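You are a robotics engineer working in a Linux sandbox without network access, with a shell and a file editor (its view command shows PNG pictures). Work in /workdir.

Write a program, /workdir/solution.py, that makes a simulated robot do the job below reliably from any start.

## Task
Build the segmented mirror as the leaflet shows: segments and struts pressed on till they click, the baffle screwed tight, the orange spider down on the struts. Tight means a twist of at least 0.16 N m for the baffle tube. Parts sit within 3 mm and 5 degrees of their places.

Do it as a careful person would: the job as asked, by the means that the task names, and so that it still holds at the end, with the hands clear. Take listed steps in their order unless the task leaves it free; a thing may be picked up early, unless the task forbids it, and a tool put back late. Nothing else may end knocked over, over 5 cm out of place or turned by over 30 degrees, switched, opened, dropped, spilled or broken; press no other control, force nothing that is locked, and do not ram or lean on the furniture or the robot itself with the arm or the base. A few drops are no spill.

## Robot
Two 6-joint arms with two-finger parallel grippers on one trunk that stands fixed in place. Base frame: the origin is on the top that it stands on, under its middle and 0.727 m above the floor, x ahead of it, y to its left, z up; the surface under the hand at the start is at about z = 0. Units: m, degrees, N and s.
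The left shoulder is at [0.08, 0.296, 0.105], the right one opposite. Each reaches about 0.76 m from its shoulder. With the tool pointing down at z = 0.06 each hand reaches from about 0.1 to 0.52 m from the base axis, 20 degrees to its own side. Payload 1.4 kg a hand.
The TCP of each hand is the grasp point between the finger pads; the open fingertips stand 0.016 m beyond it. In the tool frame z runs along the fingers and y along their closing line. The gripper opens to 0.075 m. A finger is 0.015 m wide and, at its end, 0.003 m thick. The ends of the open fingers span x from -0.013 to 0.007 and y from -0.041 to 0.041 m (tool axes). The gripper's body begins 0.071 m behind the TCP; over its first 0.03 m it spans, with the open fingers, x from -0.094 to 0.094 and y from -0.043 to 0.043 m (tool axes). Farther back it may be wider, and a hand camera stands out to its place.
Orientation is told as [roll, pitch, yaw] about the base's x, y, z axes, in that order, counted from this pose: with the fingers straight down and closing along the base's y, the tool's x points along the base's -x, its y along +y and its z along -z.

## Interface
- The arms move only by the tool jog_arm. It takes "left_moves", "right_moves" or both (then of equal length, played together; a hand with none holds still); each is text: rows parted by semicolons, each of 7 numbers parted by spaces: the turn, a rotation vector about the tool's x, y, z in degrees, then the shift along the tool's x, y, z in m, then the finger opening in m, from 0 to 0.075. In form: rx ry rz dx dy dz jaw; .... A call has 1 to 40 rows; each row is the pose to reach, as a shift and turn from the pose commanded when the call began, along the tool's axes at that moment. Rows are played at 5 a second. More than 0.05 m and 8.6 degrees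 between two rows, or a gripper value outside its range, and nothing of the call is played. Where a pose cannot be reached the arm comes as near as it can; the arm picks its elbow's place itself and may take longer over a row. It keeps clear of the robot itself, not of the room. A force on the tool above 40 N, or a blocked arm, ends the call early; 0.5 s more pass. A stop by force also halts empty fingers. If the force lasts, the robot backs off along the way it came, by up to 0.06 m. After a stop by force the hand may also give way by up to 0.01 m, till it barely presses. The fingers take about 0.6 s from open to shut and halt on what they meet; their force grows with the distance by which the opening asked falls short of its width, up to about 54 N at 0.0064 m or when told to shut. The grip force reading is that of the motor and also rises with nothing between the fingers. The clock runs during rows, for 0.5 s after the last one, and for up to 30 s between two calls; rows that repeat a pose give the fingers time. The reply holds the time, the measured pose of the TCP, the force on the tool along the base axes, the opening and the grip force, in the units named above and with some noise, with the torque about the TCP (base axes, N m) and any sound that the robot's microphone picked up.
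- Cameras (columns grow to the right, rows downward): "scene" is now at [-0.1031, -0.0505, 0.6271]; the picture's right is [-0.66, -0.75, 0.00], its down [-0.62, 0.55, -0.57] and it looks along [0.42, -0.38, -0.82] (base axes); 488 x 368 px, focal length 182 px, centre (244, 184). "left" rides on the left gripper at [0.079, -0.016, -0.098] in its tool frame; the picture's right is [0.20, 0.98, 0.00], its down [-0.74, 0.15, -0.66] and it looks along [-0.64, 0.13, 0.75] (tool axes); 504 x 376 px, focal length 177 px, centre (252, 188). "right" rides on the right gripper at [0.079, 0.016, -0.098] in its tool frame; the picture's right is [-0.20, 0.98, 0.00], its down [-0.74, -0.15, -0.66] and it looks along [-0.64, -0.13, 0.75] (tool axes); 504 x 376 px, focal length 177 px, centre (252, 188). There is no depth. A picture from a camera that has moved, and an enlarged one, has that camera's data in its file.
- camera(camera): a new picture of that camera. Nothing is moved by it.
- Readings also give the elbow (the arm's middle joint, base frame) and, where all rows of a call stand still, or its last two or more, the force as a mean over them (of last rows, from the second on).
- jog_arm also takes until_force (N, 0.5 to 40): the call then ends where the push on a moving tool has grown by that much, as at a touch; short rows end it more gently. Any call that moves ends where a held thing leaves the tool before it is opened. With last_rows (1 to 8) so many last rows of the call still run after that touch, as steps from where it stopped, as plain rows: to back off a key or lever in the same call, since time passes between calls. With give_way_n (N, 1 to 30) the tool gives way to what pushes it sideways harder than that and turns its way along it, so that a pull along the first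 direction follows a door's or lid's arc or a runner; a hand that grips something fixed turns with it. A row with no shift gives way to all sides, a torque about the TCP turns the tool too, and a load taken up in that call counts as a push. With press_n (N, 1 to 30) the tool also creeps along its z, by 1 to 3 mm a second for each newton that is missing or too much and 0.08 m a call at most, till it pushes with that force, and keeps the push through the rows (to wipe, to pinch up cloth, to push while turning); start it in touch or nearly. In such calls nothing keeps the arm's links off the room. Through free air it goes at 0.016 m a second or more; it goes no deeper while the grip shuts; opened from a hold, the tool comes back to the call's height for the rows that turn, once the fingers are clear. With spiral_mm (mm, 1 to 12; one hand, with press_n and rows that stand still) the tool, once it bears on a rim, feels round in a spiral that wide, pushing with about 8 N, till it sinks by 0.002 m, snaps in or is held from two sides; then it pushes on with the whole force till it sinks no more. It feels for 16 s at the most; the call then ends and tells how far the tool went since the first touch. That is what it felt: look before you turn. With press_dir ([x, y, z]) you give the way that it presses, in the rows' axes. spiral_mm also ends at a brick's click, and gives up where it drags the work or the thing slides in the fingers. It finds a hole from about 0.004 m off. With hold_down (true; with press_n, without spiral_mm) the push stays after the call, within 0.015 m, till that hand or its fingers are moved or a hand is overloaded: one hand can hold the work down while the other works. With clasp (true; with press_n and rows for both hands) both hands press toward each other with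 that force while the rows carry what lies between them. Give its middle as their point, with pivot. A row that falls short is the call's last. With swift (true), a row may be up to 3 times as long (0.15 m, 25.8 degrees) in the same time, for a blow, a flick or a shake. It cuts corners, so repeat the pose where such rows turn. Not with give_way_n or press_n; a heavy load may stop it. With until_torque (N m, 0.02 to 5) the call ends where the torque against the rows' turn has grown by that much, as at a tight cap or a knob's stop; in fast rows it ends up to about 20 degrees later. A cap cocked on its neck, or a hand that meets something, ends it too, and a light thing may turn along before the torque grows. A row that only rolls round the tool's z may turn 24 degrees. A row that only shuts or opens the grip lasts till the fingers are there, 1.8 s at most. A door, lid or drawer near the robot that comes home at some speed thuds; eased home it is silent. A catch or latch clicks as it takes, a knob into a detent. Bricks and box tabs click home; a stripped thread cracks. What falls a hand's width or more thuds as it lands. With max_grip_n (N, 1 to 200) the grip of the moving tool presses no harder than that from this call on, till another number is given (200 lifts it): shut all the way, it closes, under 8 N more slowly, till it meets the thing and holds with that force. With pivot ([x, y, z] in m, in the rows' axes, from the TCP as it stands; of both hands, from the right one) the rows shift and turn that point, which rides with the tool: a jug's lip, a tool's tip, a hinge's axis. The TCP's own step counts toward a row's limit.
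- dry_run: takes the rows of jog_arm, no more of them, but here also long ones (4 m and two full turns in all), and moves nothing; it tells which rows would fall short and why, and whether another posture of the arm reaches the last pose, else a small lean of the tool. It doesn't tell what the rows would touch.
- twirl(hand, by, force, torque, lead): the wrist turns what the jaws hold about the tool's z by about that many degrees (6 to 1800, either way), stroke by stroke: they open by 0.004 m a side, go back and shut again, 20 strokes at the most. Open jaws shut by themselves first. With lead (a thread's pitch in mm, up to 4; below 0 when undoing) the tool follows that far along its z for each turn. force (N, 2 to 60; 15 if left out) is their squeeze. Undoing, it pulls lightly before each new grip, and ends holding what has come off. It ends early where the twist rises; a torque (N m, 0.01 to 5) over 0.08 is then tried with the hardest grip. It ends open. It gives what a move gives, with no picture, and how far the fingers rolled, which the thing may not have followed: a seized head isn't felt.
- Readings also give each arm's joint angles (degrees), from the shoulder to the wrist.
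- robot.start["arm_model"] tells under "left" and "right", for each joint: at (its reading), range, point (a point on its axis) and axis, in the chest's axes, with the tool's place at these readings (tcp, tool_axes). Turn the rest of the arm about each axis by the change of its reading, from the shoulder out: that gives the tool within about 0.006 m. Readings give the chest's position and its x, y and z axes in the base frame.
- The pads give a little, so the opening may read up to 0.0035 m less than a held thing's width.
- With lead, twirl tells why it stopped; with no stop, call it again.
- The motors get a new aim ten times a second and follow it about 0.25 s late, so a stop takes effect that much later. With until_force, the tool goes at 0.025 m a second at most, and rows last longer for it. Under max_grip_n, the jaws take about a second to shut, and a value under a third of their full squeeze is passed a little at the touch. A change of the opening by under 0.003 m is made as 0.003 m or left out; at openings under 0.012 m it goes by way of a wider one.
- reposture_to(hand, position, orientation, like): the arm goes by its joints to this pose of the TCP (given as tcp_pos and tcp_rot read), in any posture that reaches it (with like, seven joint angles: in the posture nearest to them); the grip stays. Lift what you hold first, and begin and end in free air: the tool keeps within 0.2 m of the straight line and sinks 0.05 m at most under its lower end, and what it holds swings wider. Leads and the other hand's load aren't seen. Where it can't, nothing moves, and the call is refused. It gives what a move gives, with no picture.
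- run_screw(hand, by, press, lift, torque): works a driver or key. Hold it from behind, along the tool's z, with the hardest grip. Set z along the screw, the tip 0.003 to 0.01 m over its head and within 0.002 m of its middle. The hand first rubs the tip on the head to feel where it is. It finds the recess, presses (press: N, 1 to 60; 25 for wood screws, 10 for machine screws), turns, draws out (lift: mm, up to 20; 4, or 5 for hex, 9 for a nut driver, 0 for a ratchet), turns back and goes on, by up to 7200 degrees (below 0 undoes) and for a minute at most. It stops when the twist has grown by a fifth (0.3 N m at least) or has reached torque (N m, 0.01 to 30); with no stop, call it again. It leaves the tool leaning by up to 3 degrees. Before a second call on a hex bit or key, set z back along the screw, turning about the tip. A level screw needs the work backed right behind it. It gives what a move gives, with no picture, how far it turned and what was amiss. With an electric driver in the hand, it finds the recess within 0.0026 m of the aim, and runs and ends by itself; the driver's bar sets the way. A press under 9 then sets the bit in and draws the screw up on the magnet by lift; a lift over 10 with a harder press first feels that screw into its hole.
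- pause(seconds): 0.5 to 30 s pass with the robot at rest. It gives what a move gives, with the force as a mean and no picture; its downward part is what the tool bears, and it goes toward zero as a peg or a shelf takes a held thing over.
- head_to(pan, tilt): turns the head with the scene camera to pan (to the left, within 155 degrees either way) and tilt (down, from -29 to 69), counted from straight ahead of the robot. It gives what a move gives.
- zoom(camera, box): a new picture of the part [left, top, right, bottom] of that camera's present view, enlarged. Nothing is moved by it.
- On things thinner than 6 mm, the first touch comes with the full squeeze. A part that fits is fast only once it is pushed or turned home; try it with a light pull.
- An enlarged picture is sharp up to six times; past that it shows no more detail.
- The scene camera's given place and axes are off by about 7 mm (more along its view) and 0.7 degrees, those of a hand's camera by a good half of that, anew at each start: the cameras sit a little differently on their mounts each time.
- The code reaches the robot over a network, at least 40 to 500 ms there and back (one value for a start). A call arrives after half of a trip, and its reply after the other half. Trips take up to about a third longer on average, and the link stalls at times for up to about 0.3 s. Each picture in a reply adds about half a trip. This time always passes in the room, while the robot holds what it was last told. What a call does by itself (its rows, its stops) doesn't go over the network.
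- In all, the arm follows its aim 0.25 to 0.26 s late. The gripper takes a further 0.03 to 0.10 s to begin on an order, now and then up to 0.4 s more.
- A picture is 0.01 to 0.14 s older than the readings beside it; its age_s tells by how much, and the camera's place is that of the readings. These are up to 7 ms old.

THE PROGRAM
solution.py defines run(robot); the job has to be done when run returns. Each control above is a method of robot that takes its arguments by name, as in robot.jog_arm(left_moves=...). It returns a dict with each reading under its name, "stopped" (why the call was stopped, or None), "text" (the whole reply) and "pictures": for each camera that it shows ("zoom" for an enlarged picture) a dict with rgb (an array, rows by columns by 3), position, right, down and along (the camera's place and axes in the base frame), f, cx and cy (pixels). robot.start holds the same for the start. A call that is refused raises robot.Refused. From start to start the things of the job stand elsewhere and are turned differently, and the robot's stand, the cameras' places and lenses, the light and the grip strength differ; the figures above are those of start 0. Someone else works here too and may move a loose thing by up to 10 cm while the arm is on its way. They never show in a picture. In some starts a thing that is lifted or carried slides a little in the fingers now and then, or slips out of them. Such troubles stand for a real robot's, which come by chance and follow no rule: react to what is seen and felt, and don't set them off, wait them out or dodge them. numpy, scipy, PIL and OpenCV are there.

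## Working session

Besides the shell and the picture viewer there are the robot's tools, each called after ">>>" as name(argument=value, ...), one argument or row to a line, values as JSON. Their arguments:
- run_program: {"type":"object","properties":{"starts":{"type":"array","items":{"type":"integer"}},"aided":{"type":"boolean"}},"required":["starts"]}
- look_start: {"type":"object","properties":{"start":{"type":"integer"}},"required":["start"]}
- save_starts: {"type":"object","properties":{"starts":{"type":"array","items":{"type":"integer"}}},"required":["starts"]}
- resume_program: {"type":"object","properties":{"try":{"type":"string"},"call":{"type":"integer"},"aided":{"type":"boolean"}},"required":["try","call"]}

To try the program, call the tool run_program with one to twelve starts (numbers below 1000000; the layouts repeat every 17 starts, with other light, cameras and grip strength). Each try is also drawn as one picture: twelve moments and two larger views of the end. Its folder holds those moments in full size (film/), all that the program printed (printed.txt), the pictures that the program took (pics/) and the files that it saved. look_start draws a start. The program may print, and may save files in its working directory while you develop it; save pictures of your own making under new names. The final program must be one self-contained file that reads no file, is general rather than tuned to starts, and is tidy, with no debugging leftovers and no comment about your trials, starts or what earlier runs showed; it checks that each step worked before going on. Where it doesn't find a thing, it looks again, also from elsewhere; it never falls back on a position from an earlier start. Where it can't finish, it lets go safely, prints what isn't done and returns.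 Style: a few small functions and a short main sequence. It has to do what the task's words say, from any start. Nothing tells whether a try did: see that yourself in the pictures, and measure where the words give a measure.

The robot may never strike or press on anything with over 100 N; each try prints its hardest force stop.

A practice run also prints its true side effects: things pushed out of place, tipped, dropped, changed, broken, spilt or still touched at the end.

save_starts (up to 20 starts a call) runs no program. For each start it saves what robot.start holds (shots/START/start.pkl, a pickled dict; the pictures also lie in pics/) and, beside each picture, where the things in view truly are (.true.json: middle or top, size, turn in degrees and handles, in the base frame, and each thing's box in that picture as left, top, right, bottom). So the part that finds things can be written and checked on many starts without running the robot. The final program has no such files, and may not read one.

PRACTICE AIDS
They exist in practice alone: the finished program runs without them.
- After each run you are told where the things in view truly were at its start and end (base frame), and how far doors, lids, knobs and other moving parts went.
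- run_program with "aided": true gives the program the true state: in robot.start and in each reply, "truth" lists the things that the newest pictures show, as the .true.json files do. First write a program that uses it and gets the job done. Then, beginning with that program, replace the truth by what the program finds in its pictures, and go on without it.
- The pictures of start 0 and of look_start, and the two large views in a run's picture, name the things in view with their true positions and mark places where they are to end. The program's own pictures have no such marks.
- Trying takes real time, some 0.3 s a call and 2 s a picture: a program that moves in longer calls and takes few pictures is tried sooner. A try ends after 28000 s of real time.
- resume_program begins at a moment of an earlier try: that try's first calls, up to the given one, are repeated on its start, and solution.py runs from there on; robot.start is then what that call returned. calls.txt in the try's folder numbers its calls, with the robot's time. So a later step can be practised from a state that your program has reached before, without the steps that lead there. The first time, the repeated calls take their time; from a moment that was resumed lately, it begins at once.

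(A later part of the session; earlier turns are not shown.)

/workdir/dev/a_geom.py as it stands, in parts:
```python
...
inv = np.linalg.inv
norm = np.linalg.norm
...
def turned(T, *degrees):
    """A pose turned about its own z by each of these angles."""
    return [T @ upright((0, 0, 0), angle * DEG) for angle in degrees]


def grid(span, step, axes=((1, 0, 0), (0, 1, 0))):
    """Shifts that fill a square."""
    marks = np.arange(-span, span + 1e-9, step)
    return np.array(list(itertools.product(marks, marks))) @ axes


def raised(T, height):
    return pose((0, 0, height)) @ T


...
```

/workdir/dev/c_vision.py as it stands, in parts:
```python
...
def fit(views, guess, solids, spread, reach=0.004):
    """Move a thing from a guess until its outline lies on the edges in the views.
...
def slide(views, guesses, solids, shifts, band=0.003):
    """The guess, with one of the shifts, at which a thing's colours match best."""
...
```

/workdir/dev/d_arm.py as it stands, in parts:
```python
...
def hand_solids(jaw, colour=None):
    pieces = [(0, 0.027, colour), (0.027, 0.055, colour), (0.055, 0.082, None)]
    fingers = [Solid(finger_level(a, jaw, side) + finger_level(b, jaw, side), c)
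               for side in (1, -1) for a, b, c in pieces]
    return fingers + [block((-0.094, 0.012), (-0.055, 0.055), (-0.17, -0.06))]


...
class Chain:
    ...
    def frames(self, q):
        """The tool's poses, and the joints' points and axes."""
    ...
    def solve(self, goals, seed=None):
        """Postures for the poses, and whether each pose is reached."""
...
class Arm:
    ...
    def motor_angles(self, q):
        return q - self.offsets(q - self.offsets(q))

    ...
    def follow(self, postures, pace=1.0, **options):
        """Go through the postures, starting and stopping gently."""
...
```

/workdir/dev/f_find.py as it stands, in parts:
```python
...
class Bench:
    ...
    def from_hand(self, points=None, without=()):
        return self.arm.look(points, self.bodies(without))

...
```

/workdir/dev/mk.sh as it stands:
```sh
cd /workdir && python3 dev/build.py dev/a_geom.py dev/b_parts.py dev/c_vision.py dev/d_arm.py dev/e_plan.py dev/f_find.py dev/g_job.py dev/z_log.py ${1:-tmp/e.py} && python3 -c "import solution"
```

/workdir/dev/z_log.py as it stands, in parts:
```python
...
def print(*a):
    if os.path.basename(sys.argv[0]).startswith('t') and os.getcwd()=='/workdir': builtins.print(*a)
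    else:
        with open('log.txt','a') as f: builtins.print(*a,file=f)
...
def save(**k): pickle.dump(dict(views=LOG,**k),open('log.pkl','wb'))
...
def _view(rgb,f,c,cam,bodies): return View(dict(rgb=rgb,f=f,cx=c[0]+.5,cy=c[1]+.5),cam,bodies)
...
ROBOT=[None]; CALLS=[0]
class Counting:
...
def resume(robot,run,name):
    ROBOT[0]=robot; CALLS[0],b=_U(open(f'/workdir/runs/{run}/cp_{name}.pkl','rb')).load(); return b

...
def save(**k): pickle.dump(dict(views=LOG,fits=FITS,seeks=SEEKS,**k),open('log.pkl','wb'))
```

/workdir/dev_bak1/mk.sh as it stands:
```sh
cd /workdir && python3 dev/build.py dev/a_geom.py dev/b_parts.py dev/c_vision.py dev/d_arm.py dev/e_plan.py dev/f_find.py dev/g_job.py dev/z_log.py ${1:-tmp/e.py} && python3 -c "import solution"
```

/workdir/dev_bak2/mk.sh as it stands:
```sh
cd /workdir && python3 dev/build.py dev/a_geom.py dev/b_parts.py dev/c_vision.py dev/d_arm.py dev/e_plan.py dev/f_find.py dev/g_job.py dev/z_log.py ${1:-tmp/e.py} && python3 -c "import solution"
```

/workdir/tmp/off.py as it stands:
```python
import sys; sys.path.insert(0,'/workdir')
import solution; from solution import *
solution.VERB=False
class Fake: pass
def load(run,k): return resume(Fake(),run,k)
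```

>>> resume_program(
  try="027_start5",
  call=450,
  aided=true,
)

```text
start 5: the program ran to its end; ended at 736 s after 57 calls; force stops 0; side effects: none; picture: runs/029_start5/film.png
truly, at the start (base frame, m): secondary mirror spider middle [0.596, 0.358, 0.014], turned 98.0 degrees; mirror segment middle [0.103, 0.162, 0.008], turned -139.0 degrees; mirror segment middle [0.425, 0.162, 0.008], turned -42.0 degrees; mirror segment middle [0.298, -0.048, 0.008], turned 104.0 degrees; mirror segment middle [0.23, 0.198, 0.008], turned 28.0 degrees; mirror segment middle [0.34, 0.103, 0.008], turned -43.0 degrees; mirror segment middle [0.258, 0.045, 0.008], turned 154.0 degrees; baffle tube middle [0.392, 0.516, 0.028], turned -89.0 degrees; carbon strut middle [0.47, 0.442, 0.069], turned 45.0 degrees; carbon strut middle [0.506, 0.477, 0.069], turned 45.0 degrees; carbon strut middle [0.541, 0.513, 0.069], turned 45.0 degrees; leaflet middle [0.224, 0.578, 0.133], turned 48.0 degrees
truly, at the end (base frame, m): secondary mirror spider middle [0.596, 0.358, 0.014], turned 98.0 degrees; mirror segment middle [0.375, 0.326, 0.04], turned -15.0 degrees; mirror segment middle [0.275, 0.353, 0.04], turned -15.0 degrees; mirror segment middle [0.312, 0.39, 0.04], turned 165.0 degrees; mirror segment middle [0.339, 0.289, 0.04], turned 45.0 degrees; mirror segment middle [0.288, 0.303, 0.04], turned -75.0 degrees; mirror segment middle [0.362, 0.376, 0.04], turned -135.0 degrees; baffle tube middle [0.325, 0.339, 0.056], turned -153.0 degrees; carbon strut middle [0.262, 0.403, 0.094], turned 45.0 degrees; carbon strut middle [0.302, 0.252, 0.094], turned 1.0 degrees; carbon strut middle [0.412, 0.363, 0.094], turned 31.0 degrees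; leaflet middle [0.224, 0.578, 0.133], turned 48.0 degrees
```

```bash
cd /workdir && grep case runs/029_start5/log.txt; cat > tmp/t_over.py <<'E'
import sys; sys.path.insert(0,'/workdir/tmp')
from off import *
b=load('027_start5',10); arm=b.arm
L=pickle.load(open(f'runs/{sys.argv[1]}/log.pkl','rb'))
for k,v in enumerate(L['views']):
    if k%5==0: print()
    V=solution._view(v['rgb'],v['f'],v['centre'],v['camera'],[(v['tool'],hand_solids(0.03))])
    best=None
    for dz in (-0.02,0,0.02):
        r=slide([V],[raised(T,dz) for T in turned(b.plate,-3,0,3)],b.built,grid(0.03,0.003))
        f=fit([V],fit([V],r.pose,b.built,[0.01]*3+[0.08]*3,0.008).pose,b.built,[0.01]*3+[0.05]*3,0.003)
        if best is None or f.share>best.share: best=f
    true_tool=b.plate@inv(best.pose)@v['tool']
    print(np.round(np.degrees(v['read_q']),1),'true-read',np.round(np.degrees(arm.motor_angles(arm.chain.solve(true_tool,v['read_q'])[0])-v['read_q'])[0],1),np.round((true_tool-v['tool'])[:3,3]*1e3,1),round(best.share,2))
E
python3 tmp/t_over.py 029_start5
```

```text
case [-8, 45, 23, 72, 100, 17] 1 took 4.9 [-14.6 -14.   89.4  80.5  71.  -37.7] aim [[-15.  -13.9  88.4  81.3  70.3 -39.2]]
case [-8, 45, 23, 72, 100, 17] 0.5 took 6.9 [-14.6 -14.2  88.7  80.5  70.9 -37.8] aim [[-15.  -13.9  88.4  81.3  70.3 -39.2]]
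case [-10, 30, 42, 67, 90, -12] 1 took 4.5 [-14.5 -14.3  88.9  80.3  71.1 -37.6] aim [[-15.  -13.9  88.4  81.3  70.3 -39.2]]
case [-10, 30, 42, 67, 90, -12] 0.5 took 6.1 [-14.6 -14.2  88.8  80.5  71.  -37.8] aim [[-15.  -13.9  88.4  81.3  70.3 -39.2]]
case [-10, 10, 62, 72, 90, -12] 1 took 4.1 [-14.9 -14.1  88.7  80.7  70.7 -37.9] aim [[-15.  -13.9  88.4  81.3  70.3 -39.2]]
case [-50, -14, 88, 78, 70, -41] 1 took 4.1 [-14.7 -14.3  88.9  80.9  70.3 -38.3] aim [[-15.  -13.9  88.4  81.3  70.3 -39.2]]
case [-15, -50, 110, 78, 70, -41] 1 took 3.9 [-14.1 -14.2  88.8  80.9  71.1 -37.8] aim [[-15.  -13.9  88.4  81.3  70.3 -39.2]]

[-14.7 -14.   89.5  80.4  70.9 -37.8] true-read [-0.2 -0.2  3.8 -0.  -0.1 -0.1] [ -7.7  -1.2 -19.2] 0.89
[-14.7 -14.   89.4  80.4  70.9 -37.9] true-read [-0.1  0.1  2.1  0.2  0.  -0.2] [ -4.5  -0.6 -11.7] 0.88
[-14.7 -14.   89.4  80.4  70.9 -37.9] true-read [-0.3 -0.1  1.   0.1 -0.1 -0.3] [-2.6  0.4 -5. ] 0.86
[-14.7 -14.   89.3  80.4  70.9 -37.9] true-read [-0.5  0.  -0.2  0.3 -0.4 -0.7] [-0.7  1.6  0.4] 0.86
[-14.8 -14.   89.1  80.4  70.8 -38.1] true-read [-0.1  0.1 -0.4  0.3  0.1 -0.2] [-0.3  0.6  1.1] 0.85

[-14.6 -14.1  88.7  80.5  70.9 -37.8] true-read [-0.4  0.3 -0.6  0.5 -0.2 -0.6] [-0.2  1.7  1.3] 0.87
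[-14.6 -14.1  88.7  80.5  70.9 -37.8] true-read [ 0.2  1.  -1.5  1.   0.4 -0.1] [1.3 0.7 2.3] 0.88
[-14.6 -14.1  88.7  80.5  70.9 -37.8] true-read [ 0.1  0.7 -1.2  0.8  0.3 -0.1] [0.9 0.9 2. ] 0.86
[-14.6 -14.2  88.7  80.5  70.9 -37.8] true-read [ 0.2  0.9 -1.5  0.9  0.5  0. ] [1.2 0.6 2.4] 0.88
[-14.6 -14.1  88.7  80.5  70.9 -37.8] true-read [ 0.3  0.9 -1.5  1.   0.5  0. ] [1.2 0.5 2.5] 0.87

[-14.6 -14.3  89.   80.2  71.1 -37.6] true-read [-0.2  0.2 -0.4  0.4  0.  -0.3] [-0.2  1.   1.2] 0.85
[-14.6 -14.3  89.   80.2  71.1 -37.6] true-read [-0.6  0.  -0.2  0.3 -0.4 -0.7] [-0.7  1.8  0.9] 0.85
[-14.6 -14.3  89.   80.2  71.1 -37.6] true-read [-0.4 -0.1 -0.1  0.2 -0.2 -0.5] [-0.9  1.3  0.7] 0.86
[-14.6 -14.3  89.   80.2  71.1 -37.6] true-read [ 0.5  1.  -1.7  1.   0.8  0.3] [1.6 0.  2.6] 0.86
[-14.6 -14.3  89.   80.2  71.1 -37.6] true-read [ 0.4  1.1 -1.7  1.1  0.6  0.1] [1.4 0.4 2.7] 0.86

[-14.8 -14.1  88.7  80.6  70.8 -38. ] true-read [ 0.3  0.7 -1.2  0.7  0.5  0.1] [0.9 0.4 2. ] 0.88
[-14.8 -14.1  88.7  80.6  70.8 -38. ] true-read [ 0.3  0.7 -1.2  0.7  0.6  0.1] [0.9 0.3 2.1] 0.88
[-14.8 -14.1  88.7  80.6  70.8 -38. ] true-read [ 0.3  0.7 -1.1  0.7  0.5  0.1] [0.8 0.4 2. ] 0.87
[-14.8 -14.1  88.7  80.6  70.8 -38. ] true-read [ 0.4  0.7 -1.2  0.7  0.6  0.1] [0.9 0.2 2. ] 0.87
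[-14.8 -14.1  88.7  80.6  70.8 -38. ] true-read [ 0.5  1.  -1.6  1.   0.8  0.3] [1.4 0.1 2.6] 0.86

[-14.8 -14.1  88.7  80.6  70.7 -37.9] true-read [ 0.6  1.3 -2.   1.2  0.9  0.4] [1.8 0.3 3. ] 0.86
[-14.8 -14.1  88.7  80.5  70.7 -37.9] true-read [ 0.6  1.3 -2.1  1.3  1.   0.5] [1.9 0.3 3.3] 0.86
[-14.8 -14.1  88.7  80.6  70.7 -37.9] true-read [ 0.4  1.3 -2.   1.2  0.8  0.3] [1.7 0.7 3. ] 0.86
[-14.8 -14.1  88.7  80.6  70.7 -37.9] true-read [ 0.7  1.3 -2.1  1.2  1.1  0.6] [1.9 0.3 3.2] 0.84
[-14.8 -14.1  88.7  80.6  70.7 -37.9] true-read [ 0.   0.4 -0.8  0.5  0.4 -0. ] [0.1 1.1 1.7] 0.86

[-14.8 -14.3  88.9  80.9  70.2 -38.4] true-read [-0.1  0.9 -1.4  0.9  0.4 -0. ] [0.9 1.7 2.3] 0.86
[-14.8 -14.3  88.9  80.9  70.2 -38.4] true-read [-0.1  0.6 -1.1  0.7  0.4  0. ] [0.6 1.6 1.9] 0.85
[-14.8 -14.3  88.9  80.9  70.2 -38.4] true-read [-0.1  0.6 -1.1  0.7  0.4 -0. ] [0.5 1.8 1.9] 0.86
[-14.8 -14.3  88.9  80.9  70.2 -38.4] true-read [ 0.3  1.2 -1.8  1.1  0.8  0.4] [1.6 1.2 2.8] 0.85
[-14.8 -14.3  88.9  80.9  70.2 -38.4] true-read [-0.5  0.2 -0.6  0.5 -0.  -0.4] [-0.4  2.3  1.3] 0.87

[-14.2 -14.2  88.8  80.9  71.  -37.9] true-read [-0.5  0.  -0.3  0.3 -0.1 -0.4] [-0.7  1.9  1. ] 0.86
[-14.2 -14.2  88.8  80.9  71.  -37.9] true-read [-0.4  0.3 -0.7  0.5 -0.  -0.4] [-0.3  1.9  1.5] 0.84
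[-14.2 -14.2  88.8  80.9  71.  -37.9] true-read [-0.1  0.5 -0.9  0.6  0.3 -0.1] [0.2 1.4 1.9] 0.84
[-14.2 -14.2  88.8  80.9  71.  -37.9] true-read [-0.5  0.  -0.3  0.3 -0.1 -0.4] [-0.7  2.   1.1] 0.86
[-14.2 -14.2  88.8  80.9  71.  -37.9] true-read [-0.5  0.3 -0.6  0.5 -0.1 -0.5] [-0.3  2.   1.4] 0.85
```

```bash
cd /workdir && cat > tmp/e_x.py <<'E'
def run(robot):
    global VERB; VERB=False
    robot=ROBOT[0]=Counting(robot); b=resume(robot,'027_start5',10); arm=b.arm
    try:
        end=np.radians([-15,-14,88,78,70,-41])
        arm.follow([np.radians([-10,-10,80,78,80,-20])],0.5)
        for e in (23,26,29,32,35,38):
            far=[-8,45-(e-23)/2,e,72-(e-23)/2,100,17]; pace=1.4
            arm.follow([np.radians(far)],0.7); robot.pause(seconds=4); print('at',np.round(np.degrees(arm.read_q),1),arm.reply['left_joint angles'],arm.reply['left_elbow'])
            t0=arm.reply['clock']; arm.follow([end],pace)
            print('case',far,pace,'took',round(arm.reply['clock']-t0,1),np.round(np.degrees(arm.read_q),1),'aim',np.round(np.degrees(arm.motor_angles(end)),1))
            for k in range(5): v=b.from_hand()
    finally: save(error=arm.error)
E
sh dev/mk.sh tmp/e_x.py; cat > tmp/t_reach.py <<'E'
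import sys; sys.path.insert(0,'/workdir/tmp')
from off import *
b=load('027_start5',10); c=b.arm.chain
for e in (0,5,10,15,20,23,26,30,35,40,45):
    P=c.frames(np.radians([0,30,e,60,90,0]))[1][0]; print(e,round(norm(P[3]-P[1])*1e3,1))
print(np.degrees(c.limits))
E
python3 tmp/t_reach.py
```

```text
0 512.6
5 514.8
10 516.0
15 516.3
20 515.5
23 514.6
26 513.3
30 511.1
35 507.4
40 502.8
45 497.2
[[-148.  173.]
 [ -88.  118.]
 [   2.  175.]
 [ -88.   88.]
 [   2.  178.]
 [-118.  118.]]
```

>>> resume_program(
  try="027_start5",
  call=450,
  aided=true,
)

```text
start 5: the program ran to its end; ended at 746 s after 49 calls; force stops 0; side effects: none; picture: runs/030_start5/film.png
truly, at the start (base frame, m): secondary mirror spider middle [0.596, 0.358, 0.014], turned 98.0 degrees; mirror segment middle [0.103, 0.162, 0.008], turned -139.0 degrees; mirror segment middle [0.425, 0.162, 0.008], turned -42.0 degrees; mirror segment middle [0.298, -0.048, 0.008], turned 104.0 degrees; mirror segment middle [0.23, 0.198, 0.008], turned 28.0 degrees; mirror segment middle [0.34, 0.103, 0.008], turned -43.0 degrees; mirror segment middle [0.258, 0.045, 0.008], turned 154.0 degrees; baffle tube middle [0.392, 0.516, 0.028], turned -89.0 degrees; carbon strut middle [0.47, 0.442, 0.069], turned 45.0 degrees; carbon strut middle [0.506, 0.477, 0.069], turned 45.0 degrees; carbon strut middle [0.541, 0.513, 0.069], turned 45.0 degrees; leaflet middle [0.224, 0.578, 0.133], turned 48.0 degrees
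truly, at the end (base frame, m): secondary mirror spider middle [0.596, 0.358, 0.014], turned 98.0 degrees; mirror segment middle [0.375, 0.326, 0.04], turned -15.0 degrees; mirror segment middle [0.275, 0.353, 0.04], turned -15.0 degrees; mirror segment middle [0.312, 0.39, 0.04], turned 165.0 degrees; mirror segment middle [0.339, 0.289, 0.04], turned 45.0 degrees; mirror segment middle [0.288, 0.303, 0.04], turned -75.0 degrees; mirror segment middle [0.362, 0.376, 0.04], turned -135.0 degrees; baffle tube middle [0.325, 0.339, 0.056], turned -153.0 degrees; carbon strut middle [0.262, 0.403, 0.094], turned 45.0 degrees; carbon strut middle [0.302, 0.252, 0.094], turned 1.0 degrees; carbon strut middle [0.412, 0.363, 0.094], turned 31.0 degrees; leaflet middle [0.224, 0.578, 0.133], turned 48.0 degrees
```

```bash
cd /workdir && grep -E "^case|^at" runs/030_start5/log.txt; python3 tmp/t_over.py 030_start5
```

```text
at [ -8.1  44.7  24.3  75.3 100.6  19. ] [-8.1, 44.6, 0.0, 24.6, 75.2, 100.6, 19.0] [0.2629, 0.3291, 0.293]
case [-8, 45.0, 23, 72.0, 100, 17] 1.4 took 7.5 [-14.6 -14.   89.3  80.4  70.8 -37.9] aim [[-15.  -13.9  88.4  81.3  70.3 -39.2]]
at [ -8.1  43.2  27.   73.5 100.4  18.9] [-8.2, 43.2, 0.0, 26.9, 73.6, 100.4, 18.9] [0.2589, 0.3279, 0.2972]
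case [-8, 43.5, 26, 70.5, 100, 17] 1.4 took 7.4 [-14.5 -14.1  89.1  80.6  71.3 -37.8] aim [[-15.  -13.9  88.4  81.3  70.3 -39.2]]
at [ -8.2  41.6  29.8  72.5 100.1  18.5] [-8.2, 41.7, 0.0, 29.7, 72.6, 100.1, 18.6] [0.2539, 0.3279, 0.3019]
case [-8, 42.0, 29, 69.0, 100, 17] 1.4 took 7.3 [-14.6 -14.2  89.4  80.3  70.9 -37.9] aim [[-15.  -13.9  88.4  81.3  70.3 -39.2]]
at [ -8.2  40.6  32.2  71.2 100.   18.6] [-8.2, 40.5, 0.0, 32.4, 71.2, 100.0, 18.6] [0.2501, 0.3271, 0.306]
case [-8, 40.5, 32, 67.5, 100, 17] 1.4 took 7.3 [-14.6 -14.2  89.1  80.2  70.8 -37.8] aim [[-15.  -13.9  88.4  81.3  70.3 -39.2]]
at [ -8.1  39.1  35.4  69.5 100.4  19. ] [-8.1, 39.0, 0.0, 35.5, 69.5, 100.4, 19.0] [0.2441, 0.326, 0.3101]
case [-8, 39.0, 35, 66.0, 100, 17] 1.4 took 7.5 [-14.7 -14.2  88.8  80.3  70.8 -38. ] aim [[-15.  -13.9  88.4  81.3  70.3 -39.2]]
at [ -8.1  37.6  38.3  68.2 100.4  19.1] [-8.1, 37.5, 0.0, 38.5, 68.1, 100.4, 19.1] [0.2389, 0.3262, 0.314]
case [-8, 37.5, 38, 64.5, 100, 17] 1.4 took 7.5 [-14.6 -14.1  88.5  80.8  70.8 -37.8] aim [[-15.  -13.9  88.4  81.3  70.3 -39.2]]

[-14.8 -13.9  89.2  80.3  70.8 -38. ] true-read [-0.1  0.   3.6  0.1 -0.  -0.2] [ -7.5  -1.4 -19.2] 0.87
[-14.8 -13.9  89.2  80.3  70.8 -38. ] true-read [-0.   0.   2.3  0.1  0.1 -0.1] [ -4.7  -0.8 -12.5] 0.88
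[-14.7 -13.9  89.2  80.3  70.8 -38. ] true-read [-0.2 -0.   1.   0.2 -0.  -0.3] [-2.6  0.3 -5.4] 0.86
[-14.7 -14.   89.1  80.3  70.8 -37.9] true-read [-0.4  0.2 -0.3  0.4 -0.2 -0.6] [-0.3  1.4  0.4] 0.86
[-14.7 -14.   89.   80.3  70.8 -37.9] true-read [-0.5  0.3 -0.6  0.5 -0.3 -0.7] [-0.1  1.6  1.1] 0.84

[-14.6 -14.   89.1  80.6  71.2 -37.9] true-read [-0.3  0.1  2.4  0.1 -0.2 -0.4] [ -4.7  -0.2 -12.9] 0.87
[-14.6 -14.   89.1  80.6  71.2 -37.9] true-read [-0.2  0.   1.3  0.1 -0.1 -0.3] [-2.7  0.3 -6.9] 0.87
[-14.6 -14.   89.   80.5  71.2 -37.9] true-read [-0.1  0.2 -0.2  0.4  0.1 -0.3] [-0.4  0.8 -0.3] 0.87
[-14.6 -14.   88.9  80.5  71.2 -37.9] true-read [ 0.   0.7 -1.2  0.8  0.2 -0.2] [0.7 0.8 2. ] 0.88
[-14.6 -14.   88.9  80.5  71.2 -37.9] true-read [ 0.5  1.2 -1.8  1.2  0.7  0.2] [1.7 0.1 2.8] 0.87

[-14.7 -14.1  89.3  80.3  70.8 -38. ] true-read [-0.1 -0.   1.2  0.1  0.1 -0.1] [-2.8 -0.2 -6.7] 0.86
[-14.6 -14.   89.1  80.3  70.8 -37.9] true-read [-0.3  0.1 -0.1  0.3 -0.1 -0.5] [-0.8  1.2 -0.5] 0.85
[-14.7 -14.1  89.1  80.3  70.8 -38. ] true-read [-0.5  0.1 -0.3  0.4 -0.3 -0.7] [-0.6  1.5  0.8] 0.87
[-14.7 -14.2  89.1  80.5  70.8 -38. ] true-read [ 0.1  0.9 -1.4  1.   0.3 -0.1] [0.9 0.7 2.2] 0.87
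[-14.7 -14.2  89.1  80.5  70.8 -38. ] true-read [-0.   0.7 -1.1  0.8  0.1 -0.3] [0.5 0.9 1.7] 0.88

[-14.8 -14.1  89.1  80.2  70.8 -37.9] true-read [ 0.7  1.4 -2.2  1.3  0.9  0.4] [ 2.3 -0.2  3.3] 0.86
[-14.8 -14.1  89.   80.3  70.8 -37.9] true-read [ 0.8  1.4 -2.1  1.3  1.   0.6] [ 2.3 -0.4  3.2] 0.87
[-14.8 -14.1  89.   80.3  70.8 -37.9] true-read [ 0.6  1.3 -2.   1.2  0.8  0.3] [2. 0. 3.] 0.86
[-14.8 -14.1  89.   80.3  70.7 -37.9] true-read [ 0.3  1.2 -1.9  1.2  0.5  0. ] [1.7 0.5 2.8] 0.87
[-14.8 -14.1  89.   80.3  70.8 -37.9] true-read [ 0.6  1.4 -2.1  1.3  0.8  0.3] [2.1 0.1 3.1] 0.84

[-14.8 -14.1  88.7  80.2  70.8 -38. ] true-read [ 0.5  1.3 -2.1  1.3  0.7  0.2] [1.8 0.2 3.1] 0.88
[-14.8 -14.1  88.7  80.2  70.8 -38. ] true-read [ 0.6  1.2 -2.   1.3  0.8  0.2] [ 1.7 -0.   3.2] 0.85
[-14.8 -14.1  88.7  80.2  70.8 -38. ] true-read [ 0.5  1.4 -2.2  1.4  0.8  0.1] [1.8 0.1 3.3] 0.85
[-14.8 -14.1  88.7  80.2  70.8 -38. ] true-read [ 0.5  1.3 -2.1  1.4  0.7  0.1] [1.7 0.2 3.2] 0.85
[-14.8 -14.1  88.7  80.2  70.8 -38. ] true-read [ 0.6  1.2 -2.   1.3  0.9  0.3] [ 1.6 -0.1  3.2] 0.86

[-14.6 -14.   88.5  80.8  70.8 -37.8] true-read [ 0.1  1.1 -1.7  1.1  0.4 -0.1] [1.5 1.1 2.5] 0.86
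[-14.6 -14.   88.5  80.8  70.8 -37.8] true-read [-0.1  0.7 -1.2  0.8  0.2 -0.3] [0.8 1.3 1.9] 0.87
[-14.6 -14.   88.5  80.8  70.8 -37.8] true-read [ 0.6  1.3 -2.   1.2  0.9  0.4] [2.1 0.3 3. ] 0.87
[-14.6 -14.   88.5  80.8  70.8 -37.8] true-read [-0.   0.7 -1.1  0.7  0.3 -0.2] [0.9 1.2 1.8] 0.88
[-14.6 -14.   88.5  80.8  70.8 -37.8] true-read [ 0.5  1.3 -2.   1.2  0.8  0.3] [2.1 0.5 2.9] 0.87
```

```bash
cd /workdir && cat > tmp/t_stats.py <<'E'
import re,glob,sys,numpy as np,collections
H=collections.defaultdict(list);P=collections.defaultdict(list);Lc=collections.defaultdict(list)
for f in sorted(sum((glob.glob(f'runs/{r}_start*/log.txt') for r in sys.argv[1:]),[])):
    part=None
    for l in open(f):
        m=re.match(r'  choose (\w+)',l)
        if m: part=m[1]
        m=re.match(r'    held \d \[(.*?)\] \[(.*?)\] (\S+) (\d+)',l)
        if m: H[part].append((float(m[3]),int(m[4]),f.split('/')[1]))
        m=re.match(r'      plate \[(.*?)\] \[(.*?)\] (\S+) (\d+)',l)
        if m: P[part].append((float(m[3]),int(m[4]),f.split('/')[1]))
        m=re.match(r'    locate \[(.*?)\] \[(.*?)\] (\S+) (\d+) (\S+)',l)
        if m: Lc[part].append((round(float(m[3])+float(m[5]),2),int(m[4]),f.split('/')[1]))
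for name,D in (('held',H),('plate',P),('locate',Lc)):
    for k,v in D.items():
        v=sorted(v); print(name,k,len(v),np.percentile([x[0] for x in v],[5,25,50]).round(2),v[:7])
E
python3 tmp/t_stats.py 026 027
```

```text
held mirror 140 [0.79 0.87 0.91] [(0.7, 138, '027_start5'), (0.72, 63, '027_start38'), (0.75, 68, '027_start24'), (0.75, 80, '027_start5'), (0.76, 78, '027_start38'), (0.78, 83, '027_start38'), (0.78, 92, '027_start38')]
held baffle 20 [0.66 0.76 0.8 ] [(0.65, 81, '027_start38'), (0.66, 71, '027_start24'), (0.68, 74, '027_start24'), (0.73, 88, '027_start5'), (0.74, 93, '027_start29'), (0.77, 88, '027_start5'), (0.77, 95, '027_start29')]
held strut 60 [0.72 0.77 0.85] [(0.49, 49, '027_start5'), (0.63, 57, '027_start5'), (0.66, 62, '027_start22'), (0.72, 60, '027_start5'), (0.72, 67, '027_start22'), (0.73, 62, '027_start5'), (0.73, 63, '027_start5')]
held spider 26 [0.17 0.73 0.84] [(0.12, 30, '027_start5'), (0.14, 31, '027_start5'), (0.27, 58, '027_start5'), (0.61, 83, '027_start24'), (0.68, 91, '027_start24'), (0.7, 211, '027_start29'), (0.73, 217, '027_start38')]
plate mirror 198 [0.87 0.92 0.95] [(0.77, 213, '026_start7'), (0.78, 243, '026_start7'), (0.8, 255, '026_start12'), (0.84, 293, '027_start29'), (0.85, 330, '026_start12'), (0.86, 324, '026_start14'), (0.87, 284, '027_start22')]
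plate baffle 33 [0.79 0.83 0.87] [(0.76, 301, '027_start5'), (0.79, 358, '027_start38'), (0.79, 364, '027_start38'), (0.81, 354, '027_start38'), (0.82, 366, '026_start12'), (0.82, 373, '026_start4'), (0.82, 403, '026_start7')]
plate strut 90 [0.73 0.78 0.86] [(0.68, 248, '027_start38'), (0.7, 145, '026_start7'), (0.7, 146, '026_start7'), (0.73, 136, '027_start38'), (0.73, 151, '026_start12'), (0.73, 255, '027_start38'), (0.74, 251, '026_start4')]
plate spider 38 [0.76 0.79 0.82] [(0.08, 27, '027_start5'), (0.74, 323, '027_start38'), (0.76, 328, '027_start38'), (0.76, 348, '027_start38'), (0.77, 245, '026_start4'), (0.77, 263, '026_start4'), (0.77, 346, '027_start38')]
locate mirror 148 [1.62 1.86 1.91] [(0.01, 0, '027_start33'), (0.04, 4, '026_start14'), (0.06, 3, '027_start24'), (1.1, 51, '027_start38'), (1.23, 62, '027_start38'), (1.4, 98, '026_start6'), (1.58, 76, '026_start12')]
locate baffle 22 [1.92 1.93 1.95] [(1.91, 108, '026_start7'), (1.92, 120, '026_start6'), (1.92, 122, '026_start14'), (1.92, 133, '027_start5'), (1.92, 133, '027_start5'), (1.93, 111, '026_start12'), (1.93, 118, '026_start14')]
locate strut 60 [1.45 1.5  1.57] [(1.36, 206, '027_start5'), (1.41, 289, '026_start12'), (1.42, 215, '027_start22'), (1.45, 220, '026_start6'), (1.45, 264, '026_start12'), (1.46, 227, '026_start12'), (1.46, 232, '026_start6')]
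locate spider 34 [1.72 1.81 1.86] [(1.63, 143, '027_start38'), (1.69, 159, '027_start38'), (1.74, 107, '027_start24'), (1.76, 95, '026_start7'), (1.77, 117, '026_start7'), (1.77, 171, '026_start6'), (1.8, 144, '026_start14')]
```

```bash
cd /workdir && grep -B3 -A2 "robot's body" runs/02[3-7]_start*/log.txt | cut -c1-330 | head -120; cat tmp/e_dry.py
```

```text
runs/023_start12/log.txt-  choose mirror segment [ 91.7 -25.7  -0.1] [ 0.4  -0.26  9.65] tilt 10 score 0.91
runs/023_start12/log.txt-    locate [-1.1  2.4  5.1] [-0.4   0.26 -0.56] 0.91 107 0.98
runs/023_start12/log.txt-    locate [-0.1 -0.2 -0.2] [-0.    0.    0.07] 0.87 103 0.98
runs/023_start12/log.txt:   . 305.4 tool [ 95.8 -25.8  37. ] [ -0.18  -9.8  159.54] F [ 0.8 -1.1  1.7] w 0.0634 0.1 ["right hand out of reach, approached as far as the arm can: row 4 (row 4: the arm would meet the robot's body; short by 0.008 m and 0.0 degrees)"]
runs/023_start12/log.txt-the hand was stopped on its way to the mirror segment; trying again
runs/023_start12/log.txt-  choose mirror segment [ 90.1 -23.8   4.8] [0.   0.   9.16] tilt 0 score 0.62
--
runs/026_start12/log.txt-  choose mirror segment [ 95.3 -27.6  -0.1] [ 0.49 -0.26  9.35] tilt 10 score 0.74
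runs/026_start12/log.txt-    locate [-3.7  4.7  5. ] [-0.49  0.25 -0.13] 0.91 106 0.98
runs/026_start12/log.txt-    locate [-0.3 -0.1 -0.1] [-0.    0.    0.06] 0.88 104 0.98
runs/026_start12/log.txt:   . 247.2 tool [ 94.6 -25.8  36.3] [ -0.02  -9.8  159.76] F [ 0.6 -0.5  2.1] w 0.0643 0.1 ["right hand out of reach, approached as far as the arm can: row 4 (row 4: the arm would meet the robot's body; short by 0.008 m and 0.0 degrees)"]
runs/026_start12/log.txt-the hand was stopped on its way to the mirror segment; trying again
runs/026_start12/log.txt-  choose mirror segment [ 250.7 -275.3    0.1] [-0.31 -0.05 36.18] tilt 20 score 0.7
--
runs/026_start12/log.txt-  choose mirror segment [ 90.6 -23.8   4.8] [0.   0.   9.28] tilt 10 score 0.72
runs/026_start12/log.txt-    locate [-0.1  0.5  0.1] [0.   0.   0.05] 0.88 104 0.98
runs/026_start12/log.txt-    locate [-0.4  0.   0.1] [0.   0.   0.02] 0.94 111 0.98
runs/026_start12/log.txt:   . 330.0 tool [ 97.1 -24.9  36.7] [  0.08 -10.2  158.94] F [ 1.3 -1.   1.3] w 0.0643 0.1 ["right hand out of reach, approached as far as the arm can: row 4 (row 4: the arm would meet the robot's body; short by 0.007 m and 0.0 degrees)"]
runs/026_start12/log.txt-the hand was stopped on its way to the mirror segment; trying again
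runs/026_start12/log.txt-  choose mirror segment [ 90.1 -23.4   5. ] [0.   0.   9.36] tilt -10 score 0.33
--
runs/027_start22/log.txt-== checkpoint 5 call 205 clock 281.6
runs/027_start22/log.txt-  choose mirror segment [119.6 161.5   0.1] [ 0.29 -0.18 41.21] tilt 10 score 0.14
runs/027_start22/log.txt-    locate [-0.7 -0.9  0.7] [-0.29  0.18 -0.27] 0.99 132 0.98
runs/027_start22/log.txt:   . 287.2 tool [107.3 157.8  76.5] [-0.09 -9.85 11.07] F [-0.6 -0.7  2.1] w 0.0645 0.1 ["left hand out of reach, approached as far as the arm can: row 3 (row 3: the arm would meet the robot's body; short by 0.012 m and 0.0 degrees)"]
runs/027_start22/log.txt-the hand was stopped on its way to the mirror segment; trying again
runs/027_start22/log.txt-  choose mirror segment [119.6 160.3   0.9] [ 0.    0.   40.93] tilt 10 score -0.09
runs/027_start22/log.txt-    locate [0.7 0.3 0.2] [-0.   0.  -0.2] 0.96 128 0.79
runs/027_start22/log.txt:   . 299.8 tool [130.4 163.   60.4] [  -0.09   -9.74 -169.47] F [ 1.2 -0.2  1. ] w 0.0645 0.1 ["left hand out of reach, approached as far as the arm can: row 4 (row 4: the arm would meet the robot's body; short by 0.004 m and 0.0 degrees)"]
runs/027_start22/log.txt-the hand was stopped on its way to the mirror segment; trying again
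runs/027_start22/log.txt-  choose mirror segment [119.9 161.    1.1] [ 0.    0.   40.74] tilt 0 score -0.19
runs/027_start22/log.txt-    locate [-0.5 -0.3  0.5] [ 0.    0.   -0.05] 0.97 117 0.94
runs/027_start22/log.txt:   . 308.1 tool [118.2 162.8  72.9] [  -0.32   -0.19 -109.49] F [-0.2  1.7 -0.4] w 0.0645 0.1 ["left hand out of reach, approached as far as the arm can: row 3 (row 3: the arm would meet the robot's body; short by 0.01 m and 0.0 degrees)"]
runs/027_start22/log.txt-the hand was stopped on its way to the mirror segment; trying again
runs/027_start22/log.txt-  choose mirror segment [119.7 160.5   1.6] [ 0.    0.   40.69] tilt 0 score -0.23
--
runs/027_start5/log.txt-== checkpoint 5 call 208 clock 282.8
runs/027_start5/log.txt-  choose mirror segment [119.7 160.4   0.2] [ 0.05  0.02 40.95] tilt 10 score 0.15
runs/027_start5/log.txt-    locate [ 0.3  0.9 -0.2] [-0.05 -0.02  0.05] 0.99 132 0.97
runs/027_start5/log.txt:   . 288.0 tool [106.2 158.4  75.8] [-0.21 -9.48 11.04] F [-1.  -2.6  1.2] w 0.0643 0.1 ["left hand out of reach, approached as far as the arm can: row 3 (row 3: the arm would meet the robot's body; short by 0.014 m and 0.0 degrees)"]
runs/027_start5/log.txt-the hand was stopped on its way to the mirror segment; trying again
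runs/027_start5/log.txt-  choose mirror segment [119.4 161.2  -0. ] [ 0.  0. 41.] tilt 10 score -0.14
runs/027_start5/log.txt-    locate [ 0.1 -0.1  0.6] [0.   0.   0.05] 0.86 114 0.91
runs/027_start5/log.txt:   . 300.7 tool [130.8 163.5  57.5] [  -0.14   -9.65 -168.97] F [-0.5  1.1  1.1] w 0.0643 0.0 ["left hand out of reach, approached as far as the arm can: row 5 (row 5: the arm would meet the robot's body; short by 0.005 m and 0.0 degrees)"]
runs/027_start5/log.txt-the hand was stopped on its way to the mirror segment; trying again
runs/027_start5/log.txt-  choose mirror segment [119.6 161.2   0.6] [ 0.    0.   41.05] tilt 0 score -0.18
runs/027_start5/log.txt-    locate [-0.   0.  -0.1] [ 0.    0.   -0.19] 0.94 113 0.93
runs/027_start5/log.txt:   . 308.9 tool [118.3 161.2  72.7] [  -0.31   -0.29 -109.02] F [-0.1  0.4  0.9] w 0.0643 0.1 ["left hand out of reach, approached as far as the arm can: row 3 (row 3: the arm would meet the robot's body; short by 0.01 m and 0.0 degrees)"]
runs/027_start5/log.txt-the hand was stopped on its way to the mirror segment; trying again
runs/027_start5/log.txt-  choose mirror segment [119.6 161.2   0.5] [ 0.    0.   40.87] tilt 0 score -0.33
def run(robot):
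    global VERB; VERB=False
    robot=ROBOT[0]=Counting(robot); b=Bench(robot); out=[]
    rng=np.random.default_rng(0)
    for arm in b.arms: draw_in(arm)
    arm=b.arms[1]
    while len(out)<700:
        far=len(out)>=550
        way=rng.uniform(-130,150)*DEG if far else rng.uniform(-60,60)*DEG
        r=rng.uniform(.15,.45) if far else rng.uniform(.09,.27)
        G=grasp_pose(arm.chain.base+polar(r,way,rng.uniform(.005,.15)),way+rng.uniform(-110,110)*DEG,rng.choice([-30,0,10,20,30,45])*DEG)
        q,ok=arm.reaches(G)
        if not ok[0]: continue
        up=arm.q.copy(); up[0]=q[0,0]; up[5]=q[0,5]
        T=arm.chain.frames(np.vstack([np.linspace(arm.q,up,8)[1:],np.linspace(up,q[0],7)[1:]]))[0]
        rows=[np.r_[turn_of(t)/DEG,t[:3,3],0.064] for t in inv(arm.aim)@T]
        try: txt=robot.dry_run(right_moves=";".join(" ".join(f"{v:.5f}" for v in row) for row in rows))['text']
        except robot.Refused as e: txt='REFUSED '+str(e)
        out.append((q[0],txt))
    pickle.dump(out,open('dry.pkl','wb'))
```

```bash
cd /workdir && grep -c "" /dev/null; for f in $(grep -l "was not where" runs/0[12]*_start*/log.txt); do echo "== $f"; grep -B200 -A1 "was not where" $f | grep -E "checkpoint [0-9]|choose|was not" | grep -B2 -A1 "was not" | cut -c1-140; done 2>/dev/null | head -120
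```

```text
0
== runs/019_start3/log.txt
== checkpoint 4 call 192 clock 303.2
  choose mirror segment [ 323.6 -198.4    2.9] [-0.14 -0.17 35.76] tilt 10 score 1.21
the mirror segment was not where it had been; trying again
== runs/021_start11/log.txt
== checkpoint 2 call 115 clock 191.3
  choose mirror segment [386.9  75.4  -0. ] [ 0.21 -0.12 30.55] tilt 10 score 1.28
the mirror segment was not where it had been; trying again
  choose mirror segment [452.3  77.1   2.4] [-0.42  0.4  36.82] tilt 10 score 1.29
== runs/021_start13/log.txt
== checkpoint 3 call 137 clock 171.8
  choose mirror segment [ 351.7 -443.1    0.2] [-0.28 -0.14  8.85] tilt 10 score 1.17
the mirror segment was not where it had been; trying again
  choose mirror segment [ 425.1 -505.4    1.1] [-0.14  0.01  1.37] tilt 10 score 1.35
== runs/021_start6/log.txt
== checkpoint 1 call 75 clock 134.3
  choose mirror segment [254.   68.8   0.5] [-0.04 -0.42 18.9 ] tilt 10 score 1.29
the mirror segment was not where it had been; trying again
  choose mirror segment [257.4  -6.9   2.9] [-0.1  -0.59 25.61] tilt 10 score 1.3
== runs/021_start8/log.txt
== checkpoint 0 call 43 clock 80.8
  choose mirror segment [130.1  39.4   0.3] [-0.12 -0.3  -5.84] tilt 10 score 1.27
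the mirror segment was not where it had been; trying again
  choose mirror segment [191.3  84.1   0.5] [-0.57  0.17 -2.43] tilt 10 score 1.22
== runs/022_start2/log.txt
  choose baffle tube [202.3 -67.2  20.2] [178.72  86.97 141.36] tilt 65 score 7.02
  choose baffle tube [247.2 -63.    1.6] [ 0.    0.   96.11] tilt 0 score 1.58
the baffle tube was not where it had been; trying again
  choose baffle tube [190.8 -37.7   1.4] [0. 0. 0.] tilt 0 score 1.57
== runs/023_start13/log.txt
== checkpoint 0 call 34 clock 34.5
  choose mirror segment [ 414.4 -144.5    0.2] [-0.15 -0.69 -7.69] tilt 10 score 1.29
the mirror segment was not where it had been; trying again
  choose mirror segment [468.5 -60.    0.9] [ 0.    0.   -4.77] tilt 10 score 1.29
== runs/025_start1/log.txt
== checkpoint 3 call 165 clock 266.1
  choose mirror segment [ 150.5 -180.4    0.1] [-0.1  -0.48 46.62] tilt 10 score 1.06
the mirror segment was not where it had been; trying again
  choose mirror segment [ 213.8 -229.9   -0.4] [  9.81   5.43 -69.84] tilt 10 score 10.4
== runs/026_start14/log.txt
== checkpoint 0 call 48 clock 71.9
  choose mirror segment [ 422.4 -473.3    0.9] [-0.19 -0.17 -2.31] tilt 10 score 1.3
the mirror segment was not where it had been; trying again
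  choose mirror segment [ 481.3 -480.2   -0.2] [ 0.    0.   52.93] tilt 10 score 1.29
== runs/027_start24/log.txt
== checkpoint 3 call 153 clock 217.9
  choose mirror segment [ 69.  -94.3   0.2] [ 0.34 -0.21 31.51] tilt 10 score 1.04
the mirror segment was not where it had been; trying again
  choose mirror segment [121.  -77.7   2.5] [ 0.    0.   31.07] tilt 10 score 1.07
== runs/027_start33/log.txt
== checkpoint 5 call 204 clock 315.7
  choose mirror segment [ 205.2 -315.6    0. ] [-0.1  -0.04 36.56] tilt 10 score 0.8
the mirror segment was not where it had been; trying again
```

```bash
cd /workdir && python3 -c "
import pickle
L=pickle.load(open('runs/027_start33/log.pkl','rb')); print(len(L['views']),[(s[0],s[1],s[2]) for s in L['seeks']])"; tail -30 runs/027_start33/log.txt | cut -c1-200 | uniq | head -40; ls runs/027_start33/film
```

```text
46 [('mirror segment', array([ 0.20520396, -0.31554907,  0.        ]), [43, 44, 45])]
      lower [-0.9 -0.2  4.2] lag 0.7 [-0.1 -0.6  0.6]
      lower [-0.2 -0.   2.1] lag 0.6 [-1.6  0.2  1.1]
      lower [-0.3 -0.5  1.1] lag 1.6 [2.  1.  4.8]
      lower [-0.3 -0.3  0.5] lag 3.0 [ 2.7  1.6 10.5]
      lower [-0.5  0.4  0. ] lag 4.5 [ 0.6  0.4 14.6]
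   . 310.5 tool [ 358.1 -265.9   50.5] [-0.98 -9.61 45.42] F [-1.4  0.9 15.3] w 0.0493 56.4 ['heard: snap']
      lower [-1.1 -0.6 -1. ] lag 5.5 [-1.4  0.9 15.3]
== checkpoint 5 call 204 clock 315.7
  choose mirror segment [ 205.2 -315.6    0. ] [-0.1  -0.04 36.56] tilt 10 score 0.8
    locate [  0.1 -25.   -0. ] [ 0.1   0.04 -4.  ] 0.0 0 0.01
== checkpoint seek1 call 213 clock 334.7
    fallen [ 109.4 -425.6   32.2] [ 32.85  21.52 177.46] 0.14 14 False
    fallen [ 109.3 -431.3   19.6] [ -3.37  15.54 170.45] 0.18 17 False
    fallen [ 124.  -300.8   26.6] [48.58 78.58 61.34] 0.18 26 False
    fallen [ 114.8 -308.9    8.2] [ 1.55  0.58 44.29] 0.84 92 False
    fallen [ 114.8 -308.9    8.2] [ -1.43   1.28 -75.66] 0.85 93 False
    fallen [ 114.8 -308.9    8.1] [-0.16  0.55 44.15] 0.86 95 False
the mirror segment was not where it had been; trying again
no mirror segment can be gripped; trying again
FAILED the mirror segment could not be put on
00_0s.png
01_20s.png
02_39s.png
03_64s.png
04_88s.png
05_113s.png
06_134s.png
07_168s.png
08_209s.png
09_261s.png
10_310s.png
11_360s.png
```

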